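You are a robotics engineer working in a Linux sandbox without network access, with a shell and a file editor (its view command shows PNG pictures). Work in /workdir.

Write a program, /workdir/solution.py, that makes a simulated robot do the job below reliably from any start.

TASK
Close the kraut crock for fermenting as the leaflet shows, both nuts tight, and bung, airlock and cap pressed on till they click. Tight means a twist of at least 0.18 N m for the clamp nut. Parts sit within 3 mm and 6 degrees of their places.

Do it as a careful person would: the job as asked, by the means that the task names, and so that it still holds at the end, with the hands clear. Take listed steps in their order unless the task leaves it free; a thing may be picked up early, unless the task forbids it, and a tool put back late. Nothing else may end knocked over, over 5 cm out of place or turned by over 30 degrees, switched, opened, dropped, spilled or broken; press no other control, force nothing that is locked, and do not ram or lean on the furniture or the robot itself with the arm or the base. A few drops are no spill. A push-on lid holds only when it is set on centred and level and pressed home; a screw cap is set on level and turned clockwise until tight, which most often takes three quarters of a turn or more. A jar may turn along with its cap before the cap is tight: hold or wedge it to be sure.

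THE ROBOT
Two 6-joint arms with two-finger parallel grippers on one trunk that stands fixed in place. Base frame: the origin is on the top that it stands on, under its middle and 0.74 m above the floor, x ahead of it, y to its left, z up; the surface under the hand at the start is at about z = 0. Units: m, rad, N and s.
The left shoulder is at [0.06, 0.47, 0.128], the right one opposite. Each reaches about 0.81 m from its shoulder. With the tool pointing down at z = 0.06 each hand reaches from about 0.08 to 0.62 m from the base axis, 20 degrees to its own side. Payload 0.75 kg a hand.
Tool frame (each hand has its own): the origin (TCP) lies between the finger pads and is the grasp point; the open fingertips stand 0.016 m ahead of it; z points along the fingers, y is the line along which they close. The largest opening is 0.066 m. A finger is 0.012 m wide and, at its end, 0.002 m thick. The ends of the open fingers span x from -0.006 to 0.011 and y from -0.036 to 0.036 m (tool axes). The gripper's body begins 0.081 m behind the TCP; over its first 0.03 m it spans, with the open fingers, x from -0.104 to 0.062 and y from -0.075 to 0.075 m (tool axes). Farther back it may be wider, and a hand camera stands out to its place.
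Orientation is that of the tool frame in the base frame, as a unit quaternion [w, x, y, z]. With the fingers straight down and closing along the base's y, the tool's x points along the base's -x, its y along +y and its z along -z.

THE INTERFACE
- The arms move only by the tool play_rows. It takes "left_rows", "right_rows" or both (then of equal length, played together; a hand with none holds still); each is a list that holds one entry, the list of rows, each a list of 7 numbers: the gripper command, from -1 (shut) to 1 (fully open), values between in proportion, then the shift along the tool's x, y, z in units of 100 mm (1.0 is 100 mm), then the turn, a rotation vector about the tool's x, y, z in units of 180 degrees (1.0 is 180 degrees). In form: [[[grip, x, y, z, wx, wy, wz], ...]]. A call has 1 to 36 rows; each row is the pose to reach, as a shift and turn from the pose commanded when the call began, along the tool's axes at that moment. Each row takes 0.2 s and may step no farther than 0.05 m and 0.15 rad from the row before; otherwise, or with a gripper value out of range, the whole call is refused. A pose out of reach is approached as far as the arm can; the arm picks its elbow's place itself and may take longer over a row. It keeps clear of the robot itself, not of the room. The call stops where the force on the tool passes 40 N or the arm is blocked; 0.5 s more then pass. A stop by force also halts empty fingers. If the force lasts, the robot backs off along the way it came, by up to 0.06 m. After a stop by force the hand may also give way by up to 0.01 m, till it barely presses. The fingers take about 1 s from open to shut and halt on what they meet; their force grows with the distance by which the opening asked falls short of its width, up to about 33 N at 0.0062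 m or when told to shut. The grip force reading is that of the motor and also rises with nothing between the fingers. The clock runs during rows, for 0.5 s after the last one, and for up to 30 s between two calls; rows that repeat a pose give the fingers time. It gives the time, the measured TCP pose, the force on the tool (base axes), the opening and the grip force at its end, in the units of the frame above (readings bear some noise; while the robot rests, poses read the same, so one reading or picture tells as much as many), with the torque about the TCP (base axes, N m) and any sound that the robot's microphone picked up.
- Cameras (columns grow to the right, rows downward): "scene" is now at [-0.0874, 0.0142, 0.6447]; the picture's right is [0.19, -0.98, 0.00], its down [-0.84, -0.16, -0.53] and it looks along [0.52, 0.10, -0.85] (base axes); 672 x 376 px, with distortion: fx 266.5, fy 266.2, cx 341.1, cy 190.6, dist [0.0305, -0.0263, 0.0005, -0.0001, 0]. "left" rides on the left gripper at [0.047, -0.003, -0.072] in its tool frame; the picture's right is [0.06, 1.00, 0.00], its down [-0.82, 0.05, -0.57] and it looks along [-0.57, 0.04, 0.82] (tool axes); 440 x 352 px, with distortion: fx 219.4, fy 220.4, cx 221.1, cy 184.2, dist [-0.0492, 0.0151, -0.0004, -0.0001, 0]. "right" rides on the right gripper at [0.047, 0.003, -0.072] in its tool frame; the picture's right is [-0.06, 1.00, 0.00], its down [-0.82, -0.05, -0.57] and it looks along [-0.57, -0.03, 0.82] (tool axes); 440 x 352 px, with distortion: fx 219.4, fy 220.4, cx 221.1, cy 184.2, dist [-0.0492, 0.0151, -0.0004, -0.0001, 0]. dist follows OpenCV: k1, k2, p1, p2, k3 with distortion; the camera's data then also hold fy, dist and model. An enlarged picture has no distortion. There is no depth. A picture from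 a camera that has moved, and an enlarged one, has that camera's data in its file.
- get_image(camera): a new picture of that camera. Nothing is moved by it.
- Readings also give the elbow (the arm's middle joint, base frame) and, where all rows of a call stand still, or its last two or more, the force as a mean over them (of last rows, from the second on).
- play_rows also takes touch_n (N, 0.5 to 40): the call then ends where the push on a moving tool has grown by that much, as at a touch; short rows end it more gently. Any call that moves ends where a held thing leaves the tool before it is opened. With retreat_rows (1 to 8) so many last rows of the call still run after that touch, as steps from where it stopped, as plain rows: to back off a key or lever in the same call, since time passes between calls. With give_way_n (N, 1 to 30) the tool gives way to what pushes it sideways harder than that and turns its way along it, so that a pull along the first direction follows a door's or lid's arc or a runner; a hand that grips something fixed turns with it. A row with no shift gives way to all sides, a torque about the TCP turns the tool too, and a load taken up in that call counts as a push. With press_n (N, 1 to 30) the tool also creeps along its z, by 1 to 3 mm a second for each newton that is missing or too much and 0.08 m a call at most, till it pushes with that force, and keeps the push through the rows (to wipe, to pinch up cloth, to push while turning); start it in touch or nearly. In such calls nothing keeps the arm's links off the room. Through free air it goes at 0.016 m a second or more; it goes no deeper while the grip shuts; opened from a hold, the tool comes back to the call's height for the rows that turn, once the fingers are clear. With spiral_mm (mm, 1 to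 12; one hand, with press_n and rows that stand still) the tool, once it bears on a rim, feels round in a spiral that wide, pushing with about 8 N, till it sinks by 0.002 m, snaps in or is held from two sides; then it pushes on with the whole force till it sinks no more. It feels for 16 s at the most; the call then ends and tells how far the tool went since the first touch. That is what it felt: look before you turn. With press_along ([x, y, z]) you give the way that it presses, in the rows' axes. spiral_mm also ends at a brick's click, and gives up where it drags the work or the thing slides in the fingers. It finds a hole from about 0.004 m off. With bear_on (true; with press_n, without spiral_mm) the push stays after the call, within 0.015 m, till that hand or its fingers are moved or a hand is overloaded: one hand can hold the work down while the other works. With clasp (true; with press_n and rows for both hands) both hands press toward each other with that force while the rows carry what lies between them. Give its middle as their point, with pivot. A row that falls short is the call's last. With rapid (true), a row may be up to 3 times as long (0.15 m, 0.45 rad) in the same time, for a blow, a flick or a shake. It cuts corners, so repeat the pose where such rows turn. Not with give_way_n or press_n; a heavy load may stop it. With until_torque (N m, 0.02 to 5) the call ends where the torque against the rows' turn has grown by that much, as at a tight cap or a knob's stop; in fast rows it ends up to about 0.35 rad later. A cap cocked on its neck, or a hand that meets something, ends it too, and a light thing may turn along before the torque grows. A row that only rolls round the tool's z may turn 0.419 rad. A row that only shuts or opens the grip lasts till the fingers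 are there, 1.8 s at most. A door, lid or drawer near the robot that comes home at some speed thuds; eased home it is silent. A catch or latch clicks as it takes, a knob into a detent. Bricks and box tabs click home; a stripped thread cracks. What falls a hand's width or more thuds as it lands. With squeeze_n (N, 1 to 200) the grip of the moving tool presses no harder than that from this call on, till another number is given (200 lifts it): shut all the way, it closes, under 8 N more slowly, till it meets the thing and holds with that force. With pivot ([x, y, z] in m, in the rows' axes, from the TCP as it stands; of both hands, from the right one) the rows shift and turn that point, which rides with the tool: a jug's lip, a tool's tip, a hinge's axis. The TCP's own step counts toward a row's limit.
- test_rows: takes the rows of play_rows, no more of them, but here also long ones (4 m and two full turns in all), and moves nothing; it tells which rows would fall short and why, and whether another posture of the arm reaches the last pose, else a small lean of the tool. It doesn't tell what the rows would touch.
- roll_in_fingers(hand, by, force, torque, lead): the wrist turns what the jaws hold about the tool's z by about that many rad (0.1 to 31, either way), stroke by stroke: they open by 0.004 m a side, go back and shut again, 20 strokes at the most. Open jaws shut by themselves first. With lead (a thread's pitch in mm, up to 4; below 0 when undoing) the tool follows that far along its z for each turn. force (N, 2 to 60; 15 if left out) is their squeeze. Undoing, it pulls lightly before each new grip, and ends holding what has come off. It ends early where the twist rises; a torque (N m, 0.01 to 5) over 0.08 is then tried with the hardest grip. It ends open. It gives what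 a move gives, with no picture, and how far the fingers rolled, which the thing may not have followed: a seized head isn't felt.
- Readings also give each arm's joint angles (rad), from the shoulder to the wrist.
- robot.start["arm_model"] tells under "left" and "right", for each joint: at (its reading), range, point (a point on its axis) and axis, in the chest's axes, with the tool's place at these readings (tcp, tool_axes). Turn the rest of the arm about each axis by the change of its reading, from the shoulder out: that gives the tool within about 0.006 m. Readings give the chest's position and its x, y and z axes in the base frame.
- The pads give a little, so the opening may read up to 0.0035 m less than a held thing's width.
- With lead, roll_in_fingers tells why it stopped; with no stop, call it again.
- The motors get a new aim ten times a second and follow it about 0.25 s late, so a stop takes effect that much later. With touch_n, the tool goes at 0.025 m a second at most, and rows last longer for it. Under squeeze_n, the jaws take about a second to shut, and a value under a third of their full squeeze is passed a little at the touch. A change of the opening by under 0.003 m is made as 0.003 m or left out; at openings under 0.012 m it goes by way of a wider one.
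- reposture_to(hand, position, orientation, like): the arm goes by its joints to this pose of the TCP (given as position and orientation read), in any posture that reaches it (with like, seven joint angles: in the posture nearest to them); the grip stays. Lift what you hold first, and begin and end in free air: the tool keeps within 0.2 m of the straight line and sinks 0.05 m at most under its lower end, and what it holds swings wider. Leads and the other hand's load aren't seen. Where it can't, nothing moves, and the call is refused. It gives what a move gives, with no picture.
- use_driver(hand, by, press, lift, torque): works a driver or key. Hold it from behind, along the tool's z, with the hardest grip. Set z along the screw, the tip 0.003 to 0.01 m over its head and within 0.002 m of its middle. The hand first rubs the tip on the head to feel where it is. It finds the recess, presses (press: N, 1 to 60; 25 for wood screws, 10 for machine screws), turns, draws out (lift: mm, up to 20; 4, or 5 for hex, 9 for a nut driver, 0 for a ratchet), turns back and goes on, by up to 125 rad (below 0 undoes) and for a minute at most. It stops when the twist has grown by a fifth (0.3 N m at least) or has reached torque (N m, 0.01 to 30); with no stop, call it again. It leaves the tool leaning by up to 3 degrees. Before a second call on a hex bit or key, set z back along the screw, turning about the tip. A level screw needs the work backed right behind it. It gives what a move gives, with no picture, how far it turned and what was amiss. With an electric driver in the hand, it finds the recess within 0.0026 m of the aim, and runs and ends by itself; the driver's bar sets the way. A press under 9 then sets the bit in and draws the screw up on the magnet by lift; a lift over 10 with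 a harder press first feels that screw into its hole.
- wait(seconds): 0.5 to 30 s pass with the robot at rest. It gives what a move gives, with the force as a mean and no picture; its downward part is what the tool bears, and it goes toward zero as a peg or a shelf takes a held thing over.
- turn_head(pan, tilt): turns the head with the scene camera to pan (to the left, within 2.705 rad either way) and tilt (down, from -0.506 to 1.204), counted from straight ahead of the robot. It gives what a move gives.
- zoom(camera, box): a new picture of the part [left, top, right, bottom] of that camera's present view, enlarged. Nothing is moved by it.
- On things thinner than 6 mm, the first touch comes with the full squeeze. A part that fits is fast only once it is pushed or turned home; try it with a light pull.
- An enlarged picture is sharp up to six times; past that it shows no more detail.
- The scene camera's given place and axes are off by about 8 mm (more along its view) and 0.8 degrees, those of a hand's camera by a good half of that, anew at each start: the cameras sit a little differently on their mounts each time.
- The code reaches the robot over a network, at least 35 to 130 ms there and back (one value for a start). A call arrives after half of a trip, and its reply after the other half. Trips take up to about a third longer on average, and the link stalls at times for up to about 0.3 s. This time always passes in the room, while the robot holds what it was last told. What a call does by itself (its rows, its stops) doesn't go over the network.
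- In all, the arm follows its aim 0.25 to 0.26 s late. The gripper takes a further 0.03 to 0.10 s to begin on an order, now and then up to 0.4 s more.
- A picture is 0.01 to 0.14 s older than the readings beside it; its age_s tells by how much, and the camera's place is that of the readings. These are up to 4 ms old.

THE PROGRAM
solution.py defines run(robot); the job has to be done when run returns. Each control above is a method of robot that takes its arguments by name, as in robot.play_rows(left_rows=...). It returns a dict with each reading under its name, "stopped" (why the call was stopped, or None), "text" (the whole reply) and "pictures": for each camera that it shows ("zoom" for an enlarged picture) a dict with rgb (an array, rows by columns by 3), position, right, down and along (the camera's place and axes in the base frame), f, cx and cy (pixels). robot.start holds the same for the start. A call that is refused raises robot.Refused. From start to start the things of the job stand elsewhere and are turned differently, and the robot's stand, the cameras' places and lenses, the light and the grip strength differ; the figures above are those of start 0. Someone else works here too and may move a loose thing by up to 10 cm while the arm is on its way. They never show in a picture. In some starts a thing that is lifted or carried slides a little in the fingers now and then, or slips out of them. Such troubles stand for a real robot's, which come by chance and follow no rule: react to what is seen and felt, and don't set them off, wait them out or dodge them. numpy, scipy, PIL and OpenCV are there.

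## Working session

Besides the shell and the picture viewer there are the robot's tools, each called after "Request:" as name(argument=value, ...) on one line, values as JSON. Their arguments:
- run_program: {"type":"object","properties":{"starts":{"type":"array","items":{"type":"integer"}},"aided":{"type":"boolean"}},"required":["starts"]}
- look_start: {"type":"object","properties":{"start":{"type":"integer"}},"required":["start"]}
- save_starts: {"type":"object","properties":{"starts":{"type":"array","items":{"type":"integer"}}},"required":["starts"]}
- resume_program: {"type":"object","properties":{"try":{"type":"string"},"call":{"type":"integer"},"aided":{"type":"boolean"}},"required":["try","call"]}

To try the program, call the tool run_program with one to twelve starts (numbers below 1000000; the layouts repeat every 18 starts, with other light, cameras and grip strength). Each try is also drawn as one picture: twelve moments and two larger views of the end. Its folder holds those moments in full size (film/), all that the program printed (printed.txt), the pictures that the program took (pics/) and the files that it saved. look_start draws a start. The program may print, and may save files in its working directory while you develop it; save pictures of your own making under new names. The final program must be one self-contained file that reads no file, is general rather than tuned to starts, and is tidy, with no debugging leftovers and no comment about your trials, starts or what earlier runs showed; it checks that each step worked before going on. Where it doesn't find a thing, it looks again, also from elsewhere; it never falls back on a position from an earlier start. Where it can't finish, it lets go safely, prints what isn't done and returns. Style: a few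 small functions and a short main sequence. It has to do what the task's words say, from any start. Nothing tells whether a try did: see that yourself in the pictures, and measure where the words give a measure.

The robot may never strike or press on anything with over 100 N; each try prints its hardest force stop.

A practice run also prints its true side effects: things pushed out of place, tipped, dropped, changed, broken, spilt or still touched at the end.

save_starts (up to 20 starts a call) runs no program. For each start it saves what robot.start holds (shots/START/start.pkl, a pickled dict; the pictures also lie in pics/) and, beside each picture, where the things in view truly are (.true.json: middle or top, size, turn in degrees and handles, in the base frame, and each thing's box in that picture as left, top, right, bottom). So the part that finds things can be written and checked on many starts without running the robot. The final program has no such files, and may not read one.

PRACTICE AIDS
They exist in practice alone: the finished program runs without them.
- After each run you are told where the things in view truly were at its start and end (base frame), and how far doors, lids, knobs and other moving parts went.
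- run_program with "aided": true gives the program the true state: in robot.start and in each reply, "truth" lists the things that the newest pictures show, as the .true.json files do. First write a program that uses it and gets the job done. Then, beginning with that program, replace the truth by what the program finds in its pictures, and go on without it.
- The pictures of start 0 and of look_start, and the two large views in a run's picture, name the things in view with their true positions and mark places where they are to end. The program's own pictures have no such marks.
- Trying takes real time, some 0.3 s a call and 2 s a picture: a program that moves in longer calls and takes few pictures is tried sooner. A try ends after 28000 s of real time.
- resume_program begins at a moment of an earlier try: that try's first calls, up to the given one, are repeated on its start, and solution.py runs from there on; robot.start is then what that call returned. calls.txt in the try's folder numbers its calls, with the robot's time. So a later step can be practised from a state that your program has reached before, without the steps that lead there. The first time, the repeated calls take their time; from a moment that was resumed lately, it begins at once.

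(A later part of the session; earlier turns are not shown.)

```bash
cd /workdir && cat src/a_geometry.py src/b_shapes.py
```

```text
"""Closes a kraut crock: grid, stones, seal, lid, nuts, bung, airlock cup, bell and cap.

Parts are found by colour and measured by fitting their outlines to the pictures. Each arm is
calibrated against them, and each part is lined up with its seat by sight before it goes down.
Poses are 4 x 4 matrices in the base frame; shapes are given in mm.
"""
import copy
import itertools
from dataclasses import dataclass

import cv2
import numpy as np
from scipy.optimize import least_squares
from scipy.spatial.transform import Rotation

MM = 0.001
DEG = np.pi / 180


class Trouble(Exception):
    """A step did not work out."""


# ---------------------------------------------------------------- poses

def frame(shift=(0, 0, 0), turn=(0, 0, 0)):
    shift, turn = np.broadcast_arrays(np.array(shift, float), np.array(turn, float))
    pose = np.tile(np.eye(4), (shift.size // 3, 1, 1))
    pose[:, :3, :3] = Rotation.from_rotvec(turn.reshape(-1, 3).copy()).as_matrix()
    pose[:, :3, 3] = shift.reshape(-1, 3)
    return pose.reshape(*shift.shape[:-1], 4, 4)


def spin(axis, angle):
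    return frame(turn=np.multiply.outer(angle, np.eye(3)['xyz'.index(axis)]))


def up(height):
    return frame(np.multiply.outer(height, (0, 0, 1)))


def nudge(x):
    return frame(x[..., :3], x[..., 3:6])


def nudge_about(point, x):
    return frame(point) @ nudge(x) @ frame(-point)


def twist(pose):
    turn = Rotation.from_matrix(pose[..., :3, :3].reshape(-1, 3, 3)).as_rotvec()
    return np.concatenate([pose[..., :3, 3], turn.reshape(*pose.shape[:-2], 3)], -1)


def inv(pose):
    return np.linalg.inv(pose)


def apply(pose, points):
    return points @ pose[:3, :3].T + pose[:3, 3]


def norm(v):
    return np.linalg.norm(v, axis=-1)


def unit(v):
    return v / np.maximum(norm(v), 1e-12)[..., None]


def spread(shift, turn):
    """Six standard deviations, from mm and degrees."""
    return np.r_[np.ones(3) * shift * MM, np.ones(3) * turn * DEG]


def tilt(pose):
    return np.arccos(np.clip(pose[..., 2, 2], -1, 1))


# ---------------------------------------------------------------- shapes

def divide(points, step, scale=1):
    points = np.array(points, float)
    runs = [np.linspace(a, b, max(1, int(norm((b - a) * scale) / step + 0.99)), endpoint=False)
            for a, b in zip(points, points[1:])]
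    return np.vstack(runs + [points[-1:]])


def lathe(profile, at=(0, 0)):
    r, z = divide(profile, 6 if np.max(profile) > 60 else 4).T
    a = np.linspace(0, 2 * np.pi, 24 if r.max() < 5 else 56 if r.max() < 30 else 96, endpoint=False)
    return np.dstack([at[0] + np.outer(r, np.cos(a)), at[1] + np.outer(r, np.sin(a)), np.outer(z, a * 0 + 1)])


def loft(low, high, step=5):
    """A solid between two outlines of (x, y, z) corners."""
    corners = np.hstack([low, high])
    ring = divide([*corners, corners[0]], step * 1.4)[:-1]
    low, high = ring[:, :3], ring[:, 3:]
    levels = [low * 0 + low.mean(0), low, high, high * 0 + high.mean(0)]
    runs = [np.linspace(a, b, int(norm(b - a).mean() / step) + 1, endpoint=False) for a, b in zip(levels, levels[1:])]
    return np.vstack(runs + [levels[-1:]])


def prism(outline, z0, z1, step=5):
    return loft(*[[(x, y, z) for x, y in outline] for z in (z0, z1)], step)


def oblong(x0, x1, y0, y1, z):
    return np.array([(x0, y0, z), (x1, y0, z), (x1, y1, z), (x0, y1, z)], float)


def block(x0, x1, y, z0, z1, step=5):
    return loft(oblong(x0, x1, -y, y, z0), oblong(x0, x1, -y, y, z1), step)


def arc(radius, chord):
    a = np.linspace(np.arcsin(chord / radius), np.pi - np.arcsin(chord / radius), 40)
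    return radius * np.c_[np.cos(a), np.sin(a)]


def bore(radius, z, x):
    return lathe([(radius + 0.4, z + 0.01), (radius, z), (radius, z - 4)], (x, 0))


class Shape:
    """A mesh of quads, with the edges that may show as outline or crease."""

    def __init__(self, *skins, creases=True):
        self.skins, faces, edges = skins, [], []
        for skin in skins:
            v = skin * MM
            w = np.roll(v, -1, 1)
            quads = np.stack([v[:-1], w[:-1], w[1:], v[1:]], 2)
            n = unit(np.cross(quads[:, :, 2] - quads[:, :, 0], quads[:, :, 3] - quads[:, :, 1]))
            faces.append(np.concatenate([quads, n[:, :, None]], 2).reshape(-1, 5, 3))
            edges.append(np.stack([v[1:-1], w[1:-1], n[:-1], n[1:]], 2).reshape(-1, 4, 3))
            edges.append(np.stack([v[:-1], v[1:], np.roll(n, 1, 1), n], 2).reshape(-1, 4, 3))
        faces, edges = np.vstack(faces), np.vstack(edges)
        edges = edges[(edges[:, 2] * edges[:, 3]).sum(1) < 0.99999]
        self.quads, self.normals = faces[:, :4], faces[:, 4]
        self.points, self.along, self.sides = edges[:, :2].mean(1), edges[:, 1] - edges[:, 0], edges[:, 2:]
        self.sharp = ((edges[:, 2] * edges[:, 3]).sum(1) < 0.3) & creases
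        corners = faces[:, 0]
        self.cloud = corners[np.unique(np.round(corners / 0.005), axis=0, return_index=True)[1]]
        self.middle = (corners.min(0) + corners.max(0)) / 2
        self.radius = norm(corners - self.middle).max()
        self.area = np.cross(faces[:, 2] - faces[:, 0], faces[:, 3] - faces[:, 1])[:, 2].clip(0).sum() / 2


STUD = 80
SHAPES = {
    'crock': Shape(
        lathe([(49, 0), (59, 5.5), (63.5, 18), (64.5, 98), (65.8, 106), (67.8, 110), (67.8, 113), (67.2, 114.4), (65.7, 115),
               (57.6, 115), (56.8, 115.8), (56.8, 119.1), (56.1, 119.8), (54.7, 119.8), (54, 119.1), (54, 73.5), (0, 73.5)]),
        block(60, 92.7, 13.7, 102, 113.6), block(-92.7, -60, 13.7, 102, 113.6),
        *[lathe([(2.9, 113.6), (2.9, 148.1), (2.3, 148.7), (0, 148.7)], (x, 0)) for x in (STUD, -STUD)]),
    'holder': Shape(block(-60, 60, 25, 0, 23.3), bore(10.6, 23.3, -30), bore(5.6, 23.3, 30)),
    'leaflet': Shape(loft(*[[(x, -98, 5), (x, 64, 5), (x, 64, 284)] for x in (-210, 210)], 10)),
    'grid': Shape(lathe([(0, 0), (51, 0), (51, 3.8), (7, 3.8), (7, 36), (6.4, 37.4), (5, 38), (0, 38)])),
    'stone': Shape(prism(arc(50, 9.4), 0, 14.2),
                   lathe([(7.4, 14.2), (7.4, 28.6), (6.8, 30), (5.4, 30.6), (0, 30.6)], (0, 27.8))),
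    'seal': Shape(lathe([(57.7, 4), (57.7, 0), (66.3, 0), (66.3, 7.4), (57.7, 7.4), (57.7, 4)])),
    'lid': Shape(prism([(94, 17), *arc(69, 17), (-94, 17), (-94, -17), *-arc(69, 17), (94, -17)], 0, 11.4),
                 lathe([(21.8, 11.4), (21.8, 25), (10, 25), (10, 11.4)]), bore(3.7, 11.4, STUD), bore(3.7, 11.4, -STUD)),
    'nut': Shape(lathe([(3.2, 5), (3.2, 0), (13.95, 0), (13.95, 14.6), (3.2, 14.6), (3.2, 10)])),
    'bung': Shape(lathe([(0, 0), (8.6, 0), (9.5, 12.2), (15, 12.2), (15, 22.4), (14.2, 23.2), (4.7, 23.2), (4.7, 18)])),
    'cup': Shape(lathe([(0, 0), (4, 0), (4.95, 2), (4.95, 19.2), (15.5, 19.2), (16.5, 20.2), (16.5, 59), (13.8, 59),
                        (13.8, 22)]), lathe([(16.4, 36.95), (16.55, 36.95), (16.55, 38.45), (16.4, 38.45)])),
    'bell': Shape(lathe([(0, 0), (10.75, 0), (10.75, 28.2), (9.75, 29.2), (0, 29.2)])),
    'cap': Shape(lathe([(0, 0), (19.85, 0), (19.85, 10.3), (18.85, 11.3), (0, 11.3)])),
}


ARM_BASE = Shape(lathe([(0, 0), (125, 0), (125, 14), (75, 14), (75, 100), (50, 160), (0, 160)]))
POST = Shape(lathe([(0, 0), (45, 0), (45, 10), (0, 10)]), loft(oblong(-25, 25, -25, 25, 0), oblong(-90, -45, -22, 22, 480), 9))
HAND = Shape(block(-30, 30, 75, -110, -70, 16), block(36, 62, 16, -110, -63, 12), block(-115, -30, 28, -135, -82, 16),
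             block(-40, 40, 40, -240, -110, 22))


def finger(back):
    """The finger on the +y side, from its tip to `back` along the tool's z."""
    tip = np.array([(-1.75, 0, 16), (8.16, 0, 16), (8.16, 1.6, 16), (-1.75, 1.6, 16)])
    knuckle = np.array([(-11, 1.6, -20), (14, 1.6, -20), (15.5, 17, -20), (-6, 12, -20)])
    skin = loft(tip + (knuckle - tip) * (16 - back) / 36, tip, 2 if back > -30 else 8)
    return [Shape(s, creases=False) for s in (skin, skin[:, ::-1] * (1, -1, 1))]


FINGER_TIPS, FINGERS = finger(-20), finger(-60)


def fingers(shapes, tool, opening):
    return [(shape, tool @ frame((0, side * opening / 2, 0))) for shape, side in zip(shapes, (1, -1))]
```

```bash
cd /workdir && cat src/c_vision.py
```

```text
# ---------------------------------------------------------------- fitting shapes to pictures

def camera_pose(shot):
    axes = Rotation.from_matrix(np.array([shot['right'], shot['down'], shot['along']]).T)
    return frame(shot['position'], axes.as_rotvec())


class Picture:
    def __init__(self, shot, pose):
        self.pose, self.rgb = pose, shot['rgb']
        self.f, self.centre = shot['f'], np.array([shot['cx'], shot['cy']])
        self.size = np.array(self.rgb.shape[1::-1])
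        lab = cv2.cvtColor(self.rgb.astype(np.float32) / 255, cv2.COLOR_RGB2Lab)
        self.lab = cv2.GaussianBlur(lab, (0, 0), 0.6) * np.float32([1, 1.5, 1.5])
        self.screen, self.tints = np.full(self.rgb.shape[:2], 9, np.float32), None

    def pixels(self, pose, points):
        seen = apply(inv(self.pose) @ pose, points)
        return self.centre + self.f * seen[..., :2] / np.maximum(seen[..., 2:], 0.005), seen[..., 2]

    def on_level(self, pixels, height):
        rays = np.concatenate([(pixels - self.centre) / self.f, np.ones_like(pixels[..., :1])], -1) @ self.pose[:3, :3].T
        return self.pose[:3, 3] + rays * (height - self.pose[2, 3]) / np.minimum(rays[..., 2:], -0.01)

    def depths(self, bodies):
        """Depth map of (shape, pose) pairs."""
        depth, outlines, ranges = np.full_like(self.screen, 9), [np.zeros((0, 4, 2))], [[]]
        for shape, pose in bodies:
            eye = (inv(pose) @ self.pose)[:3, 3]
            uv, z = self.pixels(pose, shape.quads[(shape.normals * (eye - shape.quads[:, 0])).sum(1) > 0])
            shown = (z.min(1) > 0.005) & (uv.max(1) > 0).all(1) & (uv.min(1) < self.size).all(1)
            outlines.append(uv[shown])
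            ranges.append(z[shown].mean(1))
        outlines, ranges = np.rint(np.vstack(outlines) * 8).astype(np.int32), np.concatenate(ranges)
        for i in np.argsort(-ranges):
            cv2.fillConvexPoly(depth, outlines[i], ranges[i], 8, 3)
        return depth

    def hide_behind(self, bodies, margin=4):
        self.screen = np.minimum(self.screen, cv2.erode(self.depths(bodies), np.ones((2 * margin + 1,) * 2)))

    def with_hidden(self, bodies):
        """A copy in which what lies behind the bodies is left out."""
        picture = copy.copy(self)
        picture.hide_behind(bodies, 2)
        return picture

    def visible(self, shape, pose, depth):
        """Indices of the shape's edges that should show."""
        front = (shape.sides * ((inv(pose) @ self.pose)[:3, 3] - shape.points)[:, None]).sum(2) > 0
        uv, z = self.pixels(pose, shape.points)
        edge = (front[:, 0] != front[:, 1]) | (shape.sharp & front.all(1))
        i = np.flatnonzero(edge & (z > 0.01) & (uv > 4).all(1) & (uv < self.size - 5).all(1))
        u, v = np.rint(uv[i]).astype(int).T
        return i[z[i] < np.minimum(cv2.dilate(depth, np.ones((3, 3))), self.screen)[v, u] + 0.004]

    def edges(self, shape, pose, i):
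        """Middles, directions and weights (by length) of edges in the picture."""
        uv = self.pixels(pose, shape.points[i])[0]
        along = (self.pixels(pose, shape.points[i] + shape.along[i] / 10)[0] - uv) * 10
        return uv, unit(along), np.minimum(norm(along) / 5, 2)

    def match(self, shape, pose, i, reach):
        """For each edge: the best step in the picture within reach pixels, its normal, weight and strength."""
        uv, along, length = self.edges(shape, pose, i)
        if not len(i):
            return uv, along, length, length
        across, offsets = along[:, ::-1] * (1, -1), np.arange(-2 * reach - 3, 2 * reach + 4) / 2
        profile = sum(sample(self.lab, (uv + k * along)[:, None] + offsets[:, None] * across[:, None])
                      for k in (-1.5, 0, 1.5)) / 3
        steps = norm(profile[:, 2:] - profile[:, :-2])
        a, b, c, offsets = steps[:, :-2], steps[:, 1:-1], steps[:, 2:], offsets[2:-2]
        peaks = b * (b > a) * (b >= c)
        best = np.arange(len(i)), np.argmax(peaks * np.exp(-(offsets / reach) ** 2), 1)
        offset = offsets[best[1]] + np.clip((a - c) / np.minimum(a - 2 * b + c, -1e-6), -1, 1)[best] / 4
        return uv + offset[:, None] * across, across, length, peaks[best] ** 2 / (peaks[best] ** 2 + 25)


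def sample(image, uv):
    return cv2.remap(image, uv.astype(np.float32), None, cv2.INTER_LINEAR, borderMode=cv2.BORDER_REPLICATE)


@dataclass
class Fit:
    x: np.ndarray
    covariance: np.ndarray
    matched: np.ndarray
    expected: np.ndarray

    def quality(self, bodies=slice(None)):
        """Share of the visible edges that were found."""
        return self.matched[bodies].sum() / max(self.expected[bodies].sum(), 10)


def fit(pictures, scene, sigma, reaches=(8, 5, 3, 2, 2), start=None):
    """Finds the x (prior: 0 +- sigma) for which scene(x), one list of (shape, pose) a picture, fits best."""
    x = np.zeros(len(sigma)) if start is None else start
    for reach in reaches:
        found = []
        for picture, bodies in zip(pictures, scene(x)):
            depth = picture.depths(bodies)
            for shape, pose in bodies:
                i = picture.visible(shape, pose, depth)
                found.append((picture, i, *picture.match(shape, pose, i, reach)))

        def misfit(y):
            return np.concatenate([((picture.pixels(pose, shape.points[i])[0] - uv) * across).sum(1)
                                   for (shape, pose), (picture, i, uv, across, *_)
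                                   in zip(itertools.chain(*scene(y)), found)])

        length, strength = (np.concatenate([f[k] for f in found]) for k in (4, 5))
        before = misfit(x)
        slopes = np.stack([(misfit(x + step / 1000) - before) * 1000 for step in np.diag(sigma)], 1)
        after = before
        for scale in np.maximum(0.35, reach / 3 * 0.75 ** np.arange(8)):
            weight = length * strength / (1 + (after / scale) ** 2) ** 2 / (1 + scale ** 2)
            covariance = inv(slopes.T @ (weight[:, None] * slopes) + np.eye(len(x)))
            step = -covariance @ (slopes.T @ (weight * before) + x / sigma)
            after = before + slopes @ step
        x = x + step * sigma
    body = np.repeat(np.arange(len(found)), [len(f[1]) for f in found])
    matched, expected = (np.bincount(body, length * hit, len(found)) for hit in ((abs(after) < 1) & (strength > 0.2), 1))
    return Fit(x, covariance * np.outer(sigma, sigma), matched, expected)


def search(picture, scenes, reach):
    """Slides each list of (shape, pose) up to reach pixels across the picture; gives the best one's index and shift."""
    step = max(1.0, reach / 14)
    lab = cv2.GaussianBlur(picture.lab, (0, 0), step * 0.7)
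    gx, gy = (cv2.Sobel(lab, -1, *d) * step for d in ((1, 0), (0, 1)))
    steps = np.array([norm(gx * np.sin(a) - gy * np.cos(a)) for a in np.arange(12) * np.pi / 12])
    steps = (steps - np.roll(steps, 6, 0)) / (steps + 30) * (picture.screen > 0.12)
    steps = np.pad(steps, [(0, 0)] + [(int(reach) + 2,) * 2] * 2)
    offsets = np.arange(-reach, reach + 0.1, step)
    shifts, scores = np.stack(np.meshgrid(offsets, offsets), -1).reshape(-1, 1, 2), []
    for bodies in scenes:
        depth = picture.depths(bodies)
        edges = [picture.edges(shape, pose, picture.visible(shape, pose, depth)) for shape, pose in bodies]
        uv, along, length = (np.concatenate(column) for column in zip(*edges))
        some = slice(None, None, len(uv) // 400 + 1)
        u, v = np.rint(uv[some] + shifts + int(reach) + 2).astype(int).transpose(2, 0, 1)
        bins = np.rint(np.arctan2(along[some, 1], along[some, 0]) * 12 / np.pi).astype(int) % 12
        scores.append(steps[bins, v, u] @ length[some] / (length[some].sum() + 10))
    best, shift = np.unravel_index(np.argmax(scores), np.shape(scores))
    return best, shifts[shift, 0]


def measure(picture, scenes, basis, reach, sigma):
    """Fits the likeliest list of (shape, pose) as one body that lies up to reach metres aside.

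    It shifts along and turns about the axes of basis. Gives the new poses and the fit's quality.
    """
    def fitted(bodies, start):
        def scene(x):
            return [[(shape, basis @ nudge(x) @ inv(basis) @ pose) for shape, pose in bodies]]

        result = fit([picture], scene, sigma, (10, 8, 5, 3, 2, 2) if start.any() else (6, 4, 3, 2, 2), start)
        return [pose for _, pose in scene(result.x)[0]], result.quality()

    uv, distance = picture.pixels(basis, np.eye(4, 3, -1) * MM)
    best, shift = search(picture, scenes, reach * picture.f / distance[0])
    slopes = (uv[1:] - uv[0]).T / MM * sigma[:3]
    start = np.r_[sigma[:3] * (shift @ inv(slopes @ slopes.T + np.eye(2)) @ slopes), 0, 0, 0]
    return max(fitted(scenes[0], np.zeros(6)), fitted(scenes[best], start), key=lambda found: found[1])


def measure_one(picture, shape, poses, reach, sigma, basis=None):
    basis = frame(apply(poses[0], shape.middle)) if basis is None else basis
    (pose,), quality = measure(picture, [[(shape, pose)] for pose in poses], basis, reach, sigma)
    return pose, quality


class Camera:
    """Subclasses give lens (a whole picture), viewpoint and shoot(box)."""

    def whole(self):
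        return self.shoot([0, 0, *self.lens.size.tolist()])

    def close_up(self, point, radius):
        x, y, z = apply(inv(self.viewpoint), point)
        z, size = max(z, 0.01), self.lens.size
        height = np.clip(2.4 * self.lens.f * max(radius, 0.04) / z + 8, size[1] / 6, size[1])
        half = size * height / size[1] / 2
        centre = np.clip(self.lens.centre + self.lens.f * np.array([x, y]) / z, half, size - half)
        return self.shoot(np.r_[centre - half, centre + half].round(1).tolist())


class Head(Camera):
    def __init__(self, robot):
        self.robot, self.correction = robot, np.eye(4)
        robot.turn_head(pan=0.0, tilt=1.0)
        shot = robot.get_image(camera='scene')['pictures']['scene']
        self.lens = Picture(shot, camera_pose(shot))

    @property
    def viewpoint(self):
        return self.correction @ self.lens.pose

    def shoot(self, box):
        shot = self.robot.zoom(camera='scene', box=box)['pictures']['zoom']
        return Picture(shot, self.correction @ camera_pose(shot))

    def overview(self):
        return [self.shoot((np.tile(self.lens.size, 2) * (x, y, x + 0.54, y + 0.54)).round().tolist())
                for x in (0.0, 0.46) for y in (0.08, 0.46)]
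```

```bash
cd /workdir && cat src/d_parts.py src/e_arm.py
```

```text
# ---------------------------------------------------------------- the parts and where they are

# Colour against the table's: log red/green, log blue/green, log brightness; then the tolerance of each.
COLOURS = {
    'crock': (0.47, -0.47, -0.80, 0.20, 0.22, 0.35), 'holder': (0.44, -0.55, -0.50, 0.12, 0.15, 0.35),
    'lid': (0.35, -0.52, -0.05, 0.12, 0.16, 0.35), 'grid': (0.13, -0.12, 0.45, 0.09, 0.09, 0.32),
    'stone': (0.14, -0.14, -0.10, 0.09, 0.09, 0.50), 'seal': (0.95, -0.45, -0.55, 0.40, 0.22, 0.60),
    'nut': (-0.42, 0.42, -0.45, 0.27, 0.25, 0.60), 'bung': (0.13, -0.07, -0.95, 0.16, 0.16, 0.50),
    'cup': (0.05, -0.075, 0.27, 0.05, 0.05, 0.25), 'bell': (1.30, -0.15, -0.65, 0.40, 0.20, 0.55),
    'cap': (0.33, -1.50, -0.25, 0.22, 0.60, 0.50),
}
TABLE = (0, 0, -0.2, 0.07, 0.07, 0.45)
CELL = 0.003
AREA = np.dstack(np.meshgrid(np.arange(-0.1, 0.7, CELL), np.arange(-0.58, 0.7, CELL), indexing='ij'))
LYING = {'cup': 16.5, 'bell': 10.75, 'nut': 13.95, 'bung': 13.3}


@dataclass(eq=False)
class Part:
    kind: str
    pose: np.ndarray = None
    in_hand: np.ndarray = None
    fitted: bool = False
    squashed: Shape = None

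    @property
    def shape(self):
        return self.squashed or SHAPES[self.kind]

    @property
    def body(self):
        return self.shape, self.pose

    @property
    def middle(self):
        return apply(self.pose, self.shape.middle)

    def rests(self, position, step=5):
        """The ways in which it can lie on the table with its middle over a position, in groups."""
        middle = self.shape.middle
        turns = spin('z', np.arange(0, 180 if self.kind in ('crock', 'lid') else 360, step) * DEG)
        ways = [(np.eye(4)[None] if self.kind not in ('crock', 'holder', 'lid', 'stone') else turns, middle[2])]
        if self.kind in LYING:
            ways.append((turns[::2] @ spin('y', np.pi / 2), LYING[self.kind] * MM))
        return [frame((*position[:2], height)) @ turned @ frame(-middle) for turned, height in ways]


def tints(picture):
    """Each pixel's colour against that of the table round it, as in COLOURS."""
    r, g, b = np.log(cv2.GaussianBlur(picture.rgb.astype(np.float32), (0, 0), 0.8) + 10).transpose(2, 0, 1)
    colour = np.dstack([r - g, b - g, (r + g + b) / 3])
    ground = picture.on_level(np.dstack(np.meshgrid(*map(np.arange, picture.size))), 0)
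    bare = (norm((ground[..., :2] - (0.25, 0.05)) / (0.35, 0.55)) < 1) & (picture.screen > 8)
    if not bare.any():
        return colour * np.nan
    usual = np.median(colour[bare], 0)
    table = (abs(colour - usual) < (0.06, 0.06, 0.4)).all(2).astype(np.float32)[..., None]
    near = cv2.blur(np.dstack([(colour - usual) * table, table]), (91, 91))
    return colour - usual - near[..., :3] / (near[..., 3:] + 0.02)


def from_above(pictures, colour, height):
    """Map over AREA of where the pictures show a colour, and of where they see at all."""
    points = np.dstack([AREA, AREA[..., 0] * 0 + height])
    alike, seen = np.zeros((2, *AREA.shape[:2]), np.float32)
    for picture in pictures:
        if picture.tints is None:
            picture.tints = tints(picture)
        uv = picture.pixels(np.eye(4), points)[0]
        shown = (sample(picture.screen, uv) > 8) & ((uv > 0) & (uv < picture.size)).all(2)
        alike += shown * sample((abs(picture.tints - colour[:3]) < colour[3:]).all(2).astype(np.float32), uv)
        seen += shown
    return alike / np.maximum(seen, 1), seen > 0


def sightings(part, pictures):
    """Places where a patch of the part's colour and size lies on the table, the likeliest first."""
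    shape = part.shape
    alike, seen = from_above(pictures, COLOURS[part.kind], shape.middle[2])
    other = np.maximum(alike, seen - from_above(pictures, TABLE, shape.middle[2])[0])
    span = int(shape.radius * 1.5 / CELL) + 5
    r = np.hypot(*np.mgrid[-span:span + 1, -span:span + 1]) * CELL / (shape.radius + CELL)
    ring = (r > 1.15) & (r <= r[0, span])
    score = np.minimum(cv2.filter2D(alike, -1, (r < 1) * (1 - 0.3 * r * r)) * CELL ** 2 / shape.area, 1.2)
    score *= np.maximum(0, 1 - 1.3 * cv2.filter2D(other, -1, ring / ring.sum())) ** 2
    for _ in range(3):
        if score.max() < 0.12:
            return
        distance = norm(AREA - AREA[np.unravel_index(score.argmax(), score.shape)])
        score[distance < max(shape.radius, 0.03)] = 0
        yield np.r_[np.average(AREA[distance < shape.radius], 0, alike[distance < shape.radius] + 1e-6), shape.middle[2]]


class Bench:
    """All that is known about the things on the table."""

    def __init__(self, head, arms):
        self.head, self.arms = head, arms
        kinds = 'leaflet crock holder lid grid seal stone stone cap bell nut nut bung cup'
        self.parts = [Part(kind) for kind in kinds.split()]
        self.crock = self.named('crock')[0]
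        self.fixtures = [(POST, np.eye(4))] + [(ARM_BASE, frame(arm.shoulder * (1, 1, 0))) for arm in arms]

    def named(self, *kinds):
        return [part for kind in kinds for part in self.parts if part.kind == kind]

    def known(self, but=()):
        return [part for part in self.parts if part.pose is not None and part not in but]

    def bodies(self, but=()):
        return self.fixtures + [part.body for part in self.known(but)]

    def assembly(self, but=None):
        """The crock and the parts that show on it."""
        hidden = [but] + self.named('grid', 'stone') * self.named('lid')[0].fitted
        return [self.crock] + [part for part in self.parts if part.fitted and part not in hidden]

    def move_crock(self, motion):
        for part in self.parts:
            if part.fitted or part is self.crock:
                part.pose = motion @ part.pose

    def find_leaflet(self):
        """The leaflet stands somewhere at the back, facing the robot."""
        picture, leaflet = self.head.whole(), self.named('leaflet')[0]
        poses = [frame((x, y, 0), (0, 0, yaw * DEG)) for x in (0.58, 0.65, 0.72) for y in (-0.15, 0, 0.15)
                 for yaw in range(-102, -77, 4)]
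        pose, quality = measure_one(picture, leaflet.shape, poses, 0.1, spread([60, 60, 8], [1, 1, 5]),
                                    frame((0.65, 0, 0.13)))
        if quality > 0.4:
            leaflet.pose = pose

    def identify(self, part, camera, position, doubt):
        """Looks closely at a position, and takes the part's pose from there if its outline fits."""
        picture = camera.close_up(position, part.shape.radius + 0.015)
        if camera in self.arms:
            camera.masked(picture)
        picture.hide_behind(self.bodies([part]), 2)
        sigma = spread([30, 30, doubt], [doubt / 8, doubt / 8, 6])
        reach = 0.012 + part.shape.radius / 4
        tried = [measure_one(picture, part.shape, poses, reach, sigma) for poses in part.rests(position)]
        pose, quality = max(tried, key=lambda t: t[1])
        if quality > 0.42:
            part.pose = pose
        return quality > 0.42

    def spot(self, camera, parts, doubt=2.0, pictures=None):
        """Looks for those of the parts that have no pose; doubt is that of the table's height in mm."""
        missing = [part for part in parts if part.pose is None and part.kind in COLOURS]
        if missing:
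            pictures = pictures or camera.overview()
            for picture in pictures:
                picture.hide_behind(self.bodies())
        for part in missing:
            if any(self.identify(part, camera, position, doubt) for position in sightings(part, pictures)):
                for picture in pictures:
                    picture.hide_behind([part.body])

    def follow_crock(self):
        """Measures the crock, with all that is on it, from the head; searches round about if it has moved."""
        for reach in (0.012, 0.11, 0.012):
            top = self.crock.pose @ up(0.13)
            turns = top @ spin('z', np.arange(0, 180 if reach > 0.1 else 1, 12) * DEG) @ inv(top)
            poses, quality = measure(self.head.close_up(top[:3, 3] - (0, 0, 0.03), 0.09 + reach),
                                     [[(part.shape, turn @ part.pose) for part in self.assembly()] for turn in turns],
                                     top, reach, spread([reach / MM, reach / MM, 0.01], [0.001, 0.001, 5]))
            if quality > 0.45 or reach > 0.1:
                self.move_crock(poses[0] @ inv(self.crock.pose))
            if quality > 0.45 and reach < 0.1:
                return
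        raise Trouble('the crock is not to be seen')

    def refresh(self):
        """Forgets loose parts where the head sees bare table, and looks for all that are missing."""
        pictures = self.head.overview()
        loose = [part for part in self.parts if not part.fitted and part.kind in HANDLES]
        bare = from_above(pictures, TABLE, 0.005)[0]
        for part in loose:
            if part.pose is not None:
                i, j = np.rint((apply(part.pose, part.shape.cloud)[:, :2] - AREA[0, 0]) / CELL).astype(int).T
                if bare[i.clip(0, len(bare) - 1), j.clip(0, bare.shape[1] - 1)].mean() > 0.8:
                    part.pose = None
        self.spot(self.head, loose, pictures=pictures)

    def level(self):
        """Corrects the head camera's height and tilt so that the things stand on z = 0."""
        parts = self.known(self.named('leaflet'))
        rows = np.array([np.r_[1, part.middle[:2], part.pose[2, 3]] * part.shape.radius / 0.06 / MM
                         for part in parts if tilt(part.pose) < 0.5]).reshape(-1, 4)
        rows = np.vstack([rows, np.eye(3, 4) / (0.012, 0.014, 0.014, 1)])
        height, along_x, along_y = least_squares(lambda p: rows @ np.r_[p, -1], np.zeros(3), loss='soft_l1').x
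        correction = frame((0, 0, -height), (-along_y, along_x, 0))
        self.head.correction = correction @ self.head.correction
        for part in self.known():
            part.pose = correction @ part.pose
            self.stand(part)

    def stand(self, part, camera=None):
        """Sets a measured part level on the table, sliding it along the line of sight."""
        pose, eye = part.pose, (camera or self.head).viewpoint[:3, 3]
        rest = min(np.vstack(part.rests(part.middle, 90)), key=lambda r: abs(tilt(r) - tilt(pose)))
        height = apply(rest, part.shape.middle)[2]
        middle = eye + (part.middle - eye) * (height - eye[2]) / (part.middle[2] - eye[2])
        ahead = pose[:3, 2 if 0.5 < tilt(rest) < 2.6 else 0]
        part.pose = (frame(middle, (0, 0, np.arctan2(ahead[1], ahead[0]))) @ spin('y', tilt(rest))
                     @ frame(-part.shape.middle))


# ---------------------------------------------------------------- the arms

STICTION = np.array([2.5, 18, 6, 4, 6, 4]) / 1000
DITHER = np.array([5, 0, 12, 8, 12, 8]) / 1000
STIFFNESS = np.array([200, 150, 280, 120, 120, 20])
WIDEST = 0.066


def pointing(position, yaw=0.0, lean=0.0, toward=None):
    """Tool pose that points down, leaning so that the fingers point toward an azimuth."""
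    toward = yaw if toward is None else toward
    return frame(position) @ spin('z', toward) @ spin('y', -lean) @ spin('z', yaw - toward) @ spin('y', np.pi)


class Arm(Camera):
    """Joint angles q are those read by the motors; poses are true ones, as far as calibrated."""

    def __init__(self, robot, side):
        self.robot, self.side, self.sign = robot, side, 1 if side == 'left' else -1
        model = robot.start['arm_model'][side]
        shoulder, elbow, wrist, tcp = np.array([*(model['point'][j] for j in (1, 3, 5)), model['tcp']])
        self.shoulder = shoulder + robot.start['chest position']
        self.upper, self.fore, self.hand = norm(elbow - shoulder), norm(wrist - elbow), norm(tcp - wrist)
        self.crook = np.arccos((elbow - shoulder)[2] / self.upper) - model['at'][1]
        self.low, self.high = np.array([[-1.32, -1.7, 0.5, -2.2, 0.3, -2.92], [1.32, 1.17, 2.95, 2.2, 2.12, 2.92]])
        self.errors, self.mount_error, self.sightings, self.heard = np.zeros(18), np.zeros(6), [], []
        self.read(robot.start)
        self.lens = Picture(robot.start['pictures'][side], None)
        self.mount = inv(self.forward(self.q)) @ camera_pose(robot.start['pictures'][side])
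        self.aim, self.sag, self.grip, self.load = self.q, np.array([0, -0.014, -0.006, 0, 0, 0]), 1.0, None
        self.troubled, self.trim = False, np.eye(4)

    def forearm(self, q):
        return (frame(self.shoulder) @ spin('z', q[..., 0]) @ spin('y', q[..., 1] + self.crook) @ up(self.upper)
                @ spin('y', q[..., 2] - self.crook))

    def forward(self, q):
        return (self.forearm(q) @ up(self.fore) @ spin('z', q[..., 3]) @ spin('y', q[..., 4]) @ spin('z', q[..., 5])
                @ up(self.hand))

    def inverse(self, pose):
        x, y, z = np.moveaxis(pose[..., :3, 3] - self.hand * pose[..., :3, 2] - self.shoulder, -1, 0)
        cosine = (x * x + y * y + z * z - self.upper ** 2 - self.fore ** 2) / (2 * self.upper * self.fore)
        swing, bend = np.arctan2(y, x), np.arccos(np.clip(cosine, -1, 1))
        lift = np.arctan2(np.hypot(x, y), z) - np.arctan2(self.fore * np.sin(bend), self.upper + self.fore * np.cos(bend))
        r = spin('y', -lift - bend) @ spin('z', -swing) @ pose
        return np.stack([swing, lift - self.crook, bend + self.crook, np.arctan2(r[..., 1, 2], r[..., 0, 2]),
                         tilt(r), np.arctan2(r[..., 2, 1], -r[..., 2, 0])], -1)

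    def tool_at(self, q, errors=None):
        errors = self.errors if errors is None else errors
        return self.trim @ nudge(errors[6:12]) @ self.forward(q + errors[:6])

    def camera_at(self, q, errors=None):
        errors = self.errors if errors is None else errors
        return self.tool_at(q, errors) @ nudge_about(self.mount[:3, 3], errors[12:]) @ self.mount

    def joints_for(self, pose):
        return self.inverse(inv(self.trim @ nudge(self.errors[6:12])) @ pose) - self.errors[:6]

    def slack(self, q):
        """How far the joints are inside their useful range."""
        return np.minimum(q - self.low, self.high - q).min(-1)

    @property
    def tool(self):
        return self.tool_at(self.q)

    def read(self, reply):
        w, x, y, z = reply[self.side + '_orientation']
        self.q = self.inverse(frame(reply[self.side + '_position'], Rotation.from_quat([x, y, z, w]).as_rotvec()))
        self.opening, self.reply = reply[self.side + '_grip_width'], reply
        self.heard += [sound for sound in ('pop', 'snap') if sound in str(reply.get('heard'))]

    def rows(self, path, start):
        steps = twist(inv(self.forward(start)) @ self.forward(np.array(path))) * np.repeat([10, 1 / np.pi], 3)
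        for before, turn in zip(steps[:-1, 3:], steps[1:, 3:]):
            if norm(turn - before) > 1:
                turn -= 2 * unit(turn)
        return {self.side + '_rows': [[[self.grip, *step] for step in steps.tolist()]]}

    def play(self, path, **options):
        """Plays joint aims as rows. Tells whether they all ran."""
        path = self.between([self.aim, *path])
        for first in range(0, len(path), 20):
            piece = path[first:first + 20]
            self.read(self.robot.play_rows(**self.rows(piece, self.aim), **options))
            self.aim = self.q if self.reply['stopped'] else piece[-1]
            if self.reply['stopped']:
                return False
        return True

    def between(self, waypoints, pace=1.0):
        """Joint aims through the waypoints, close enough to be rows."""
        path = []
        for a, b in zip(waypoints, waypoints[1:]):
            poses = self.forward(np.linspace(a, b, 9))
            steps = twist(inv(poses[:-1]) @ poses[1:])
            count = 8 * max(norm(steps[:, :3]).max() / 0.04, norm(steps[:, 3:]).max() / 0.13) / pace
            path += list(np.linspace(a, b, int(count) + 2)[1:])
        return path

    def can_follow(self, waypoints):
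        """Asks the robot whether this way keeps clear of its own body."""
        path = self.between(waypoints)
        path = path[::-1][::len(path) // 30 + 1][::-1]
        return 'every row is in reach' in self.robot.test_rows(**self.rows(path, self.aim))['text']

    def anchor(self):
        """Commands the present aim outright, so that later rows count from a known pose."""
        pose = self.forward(self.aim)
        self.read(self.robot.reposture_to(hand=self.side, position=pose[:3, 3].tolist(), like=np.insert(self.aim, 2, 0).tolist(),
                                          orientation=np.roll(Rotation.from_matrix(pose[:3, :3]).as_quat(), 1).tolist()))

    def follow(self, path, free=True, **options):
        """Takes the joints along a path, drawing each against its friction; in free air it learns their sag."""
        path = np.array([self.q, *path])
        ways, mark = np.zeros_like(path), self.q
        for i, q in enumerate(path[1:], 1):
            moved = abs(q - mark) > 0.002
            ways[i], mark = np.where(moved, np.sign(q - mark), ways[i - 1]), np.where(moved, q, mark)
        aims = (path + self.sag + STICTION * ways)[1:]
        done = self.play([*aims, aims[-1]], **options)
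        if done and free:
            self.sag = self.sag + 0.7 * (path[-1] - self.q) * abs(ways[-1])
        return done

    def line(self, goal, step=0.01, **options):
        """Takes the tool straight to a pose."""
        start = self.tool
        way = twist(inv(start) @ goal)
        count = int(max(norm(way[:3]) / step, norm(way[3:]) / 0.08)) + 1
        return self.follow(self.joints_for(start @ nudge(np.outer(np.arange(1, count + 1) / count, way))), **options)

    def shoulder_still(self, goal):
        """Joints that reach the goal's position with the shoulder, the stickiest joint, left where it is."""
        q = self.joints_for(goal)
        slopes = twist(inv(goal) @ self.tool_at(q + np.eye(6) * 1e-4)).T * 1e4 / spread(0.2, 0.6)[:, None]
        lag = self.q[1] - q[1]
        return q + np.insert(np.linalg.lstsq(np.delete(slopes, 1, 1), -slopes[:, 1] * lag, None)[0], 1, lag)

    def settle(self, goal, within=0.5, point=(0, 0, 0)):
        """Brings a point of the tool within some mm of its goal, shaking the joints free of their friction."""
        for _ in range(3):
            if abs(self.joints_for(goal)[1] - self.q[1]) > 0.009:
                self.line(goal)
        for attempt in range(5):
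            error = apply(goal, np.array(point)) - apply(self.tool, np.array(point))
            if norm(error * (1, 1, 0.4)) < within * MM and norm(twist(inv(goal) @ self.tool)[3:]) < 0.03:
                return
            q = self.shoulder_still(goal)
            aim = frame(apply(goal, np.array(point)) - apply(self.tool_at(q), np.array(point))) @ goal
            q = self.shoulder_still(aim)
            if attempt:
                self.sag = self.sag + 0.6 * (self.shoulder_still(frame(error) @ aim) - q)
            self.play([q + self.sag + DITHER * (-0.82) ** k for k in range(13)] + [q + self.sag] * 2)

    def swung(self, pose, height):
        """The pose as the shoulder alone would lift it by a height."""
        return self.tool_at(self.joints_for(pose) - np.eye(6)[1] * height / norm((pose[:3, 3] - self.shoulder)[:2]))

    def lower(self, depth):
        """Lets the tool down by the shoulder alone, so that the other joints stay as they were settled."""
        lever = norm((self.tool[:3, 3] - self.shoulder)[:2])
        goal = self.q[1] + depth / lever
        aim = goal + self.sag[1] + STICTION[1]
        while goal - self.q[1] > 0.0005 / lever and aim - self.q[1] - self.sag[1] < 2.6 * STICTION[1] + depth / lever:
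            lifts = np.linspace(self.aim[1], aim, 3 + int(abs(aim - self.aim[1]) / 0.008))[1:]
            if not self.play([np.r_[self.aim[0], lift, self.aim[2:]] for lift in (*lifts, aim)]):
                return
            aim, depth = aim + max(goal - self.q[1], 0.004), (goal - self.q[1]) * lever

    def press(self, goal, force, point):
        """Aims at a pose and so far beyond it that a point of the tool presses straight down with a force."""
        q = self.joints_for(goal)
        heights = (self.tool_at(q + np.eye(7, 6, -1) * 1e-4) @ np.r_[point, 1])[:, 2]
        torques = force * (heights[0] - heights[1:]) * 1e4
        aim = q + self.sag + torques / STIFFNESS + STICTION * np.tanh(torques)
        return self.play(self.between([self.aim, aim], 0.1) + [aim] * 2)

    def open(self, width):
        self.grip = float(np.clip(2 * width / WIDEST - 1, -1, 1))
        self.play([self.aim])

    def close(self, force):
        self.grip = -1.0
        self.play([self.aim], squeeze_n=force)

    @property
    def viewpoint(self):
        return self.camera_at(self.q)

    def shoot(self, box):
        shot = self.robot.zoom(camera=self.side, box=box)['pictures']['zoom']
        self.q = self.inverse(camera_pose(shot) @ inv(self.mount))
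        return Picture(shot, self.viewpoint)

    def masked(self, picture):
        picture.hide_behind(fingers(FINGERS, self.tool, self.opening))
        return picture

    def overview(self):
        return [self.masked(self.whole())]

    def calibrate_mount(self):
        """Finds how the camera sits, from the fingers' outlines at two openings."""
        views = []
        for self.grip in (0.0, 1.0):
            self.play([self.aim])
            views.append((self.whole(), self.tool, self.opening))
        result = fit([view[0] for view in views],
                     lambda x: [fingers(FINGER_TIPS, tool @ inv(nudge_about(self.mount[:3, 3], x)), opening)
                                for _, tool, opening in views], spread(4, 0.4), (14, 10, 6, 4, 2, 2))
        self.errors[12:] = self.mount_error = result.x

    def calibrate_joints(self, picture, landmarks):
        """Adds where the landmarks show the camera to be, and solves for the joints' offsets anew."""
        def seen_from(x):
            return [(shape, picture.pose @ inv(picture.pose @ nudge(x)) @ pose) for shape, pose in landmarks]

        rolls = np.outer(np.arange(-8, 9, 2) * DEG, np.eye(6)[5])
        best, (du, dv) = search(picture, [seen_from(x) for x in rolls], 42 if len(self.sightings) < 3 else 14)
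        start = rolls[best] + np.array([0, 0, 0, dv, -du, 0]) * 0.85 / picture.f
        result = fit([picture], lambda x: [seen_from(x)], spread(15, 4), (12, 10, 8, 5, 3, 2, 2), start)
        if result.quality() < 0.5 or result.matched.sum() < 60:
            return
        weights = np.linalg.cholesky(inv(9 * result.covariance + np.diag(spread(0.7, 0.2) ** 2))).T
        self.sightings.append((self.q, inv(picture.pose @ nudge(result.x)), weights))
        qs, measured, weights = map(np.array, zip(*self.sightings))
        prior, sigma = np.r_[np.zeros(12), self.mount_error], np.r_[[2 * DEG] * 6, spread([10, 10, 2], [0.3, 0.3, 1]), spread(1, 0.3)]

        def misfit(errors):
            seen = weights @ twist(measured @ self.camera_at(qs, errors))[..., None]
            return np.r_[seen.ravel(), (errors - prior) / sigma]

        self.errors = least_squares(misfit, self.errors, x_scale=sigma, loss='soft_l1', f_scale=2).x
```

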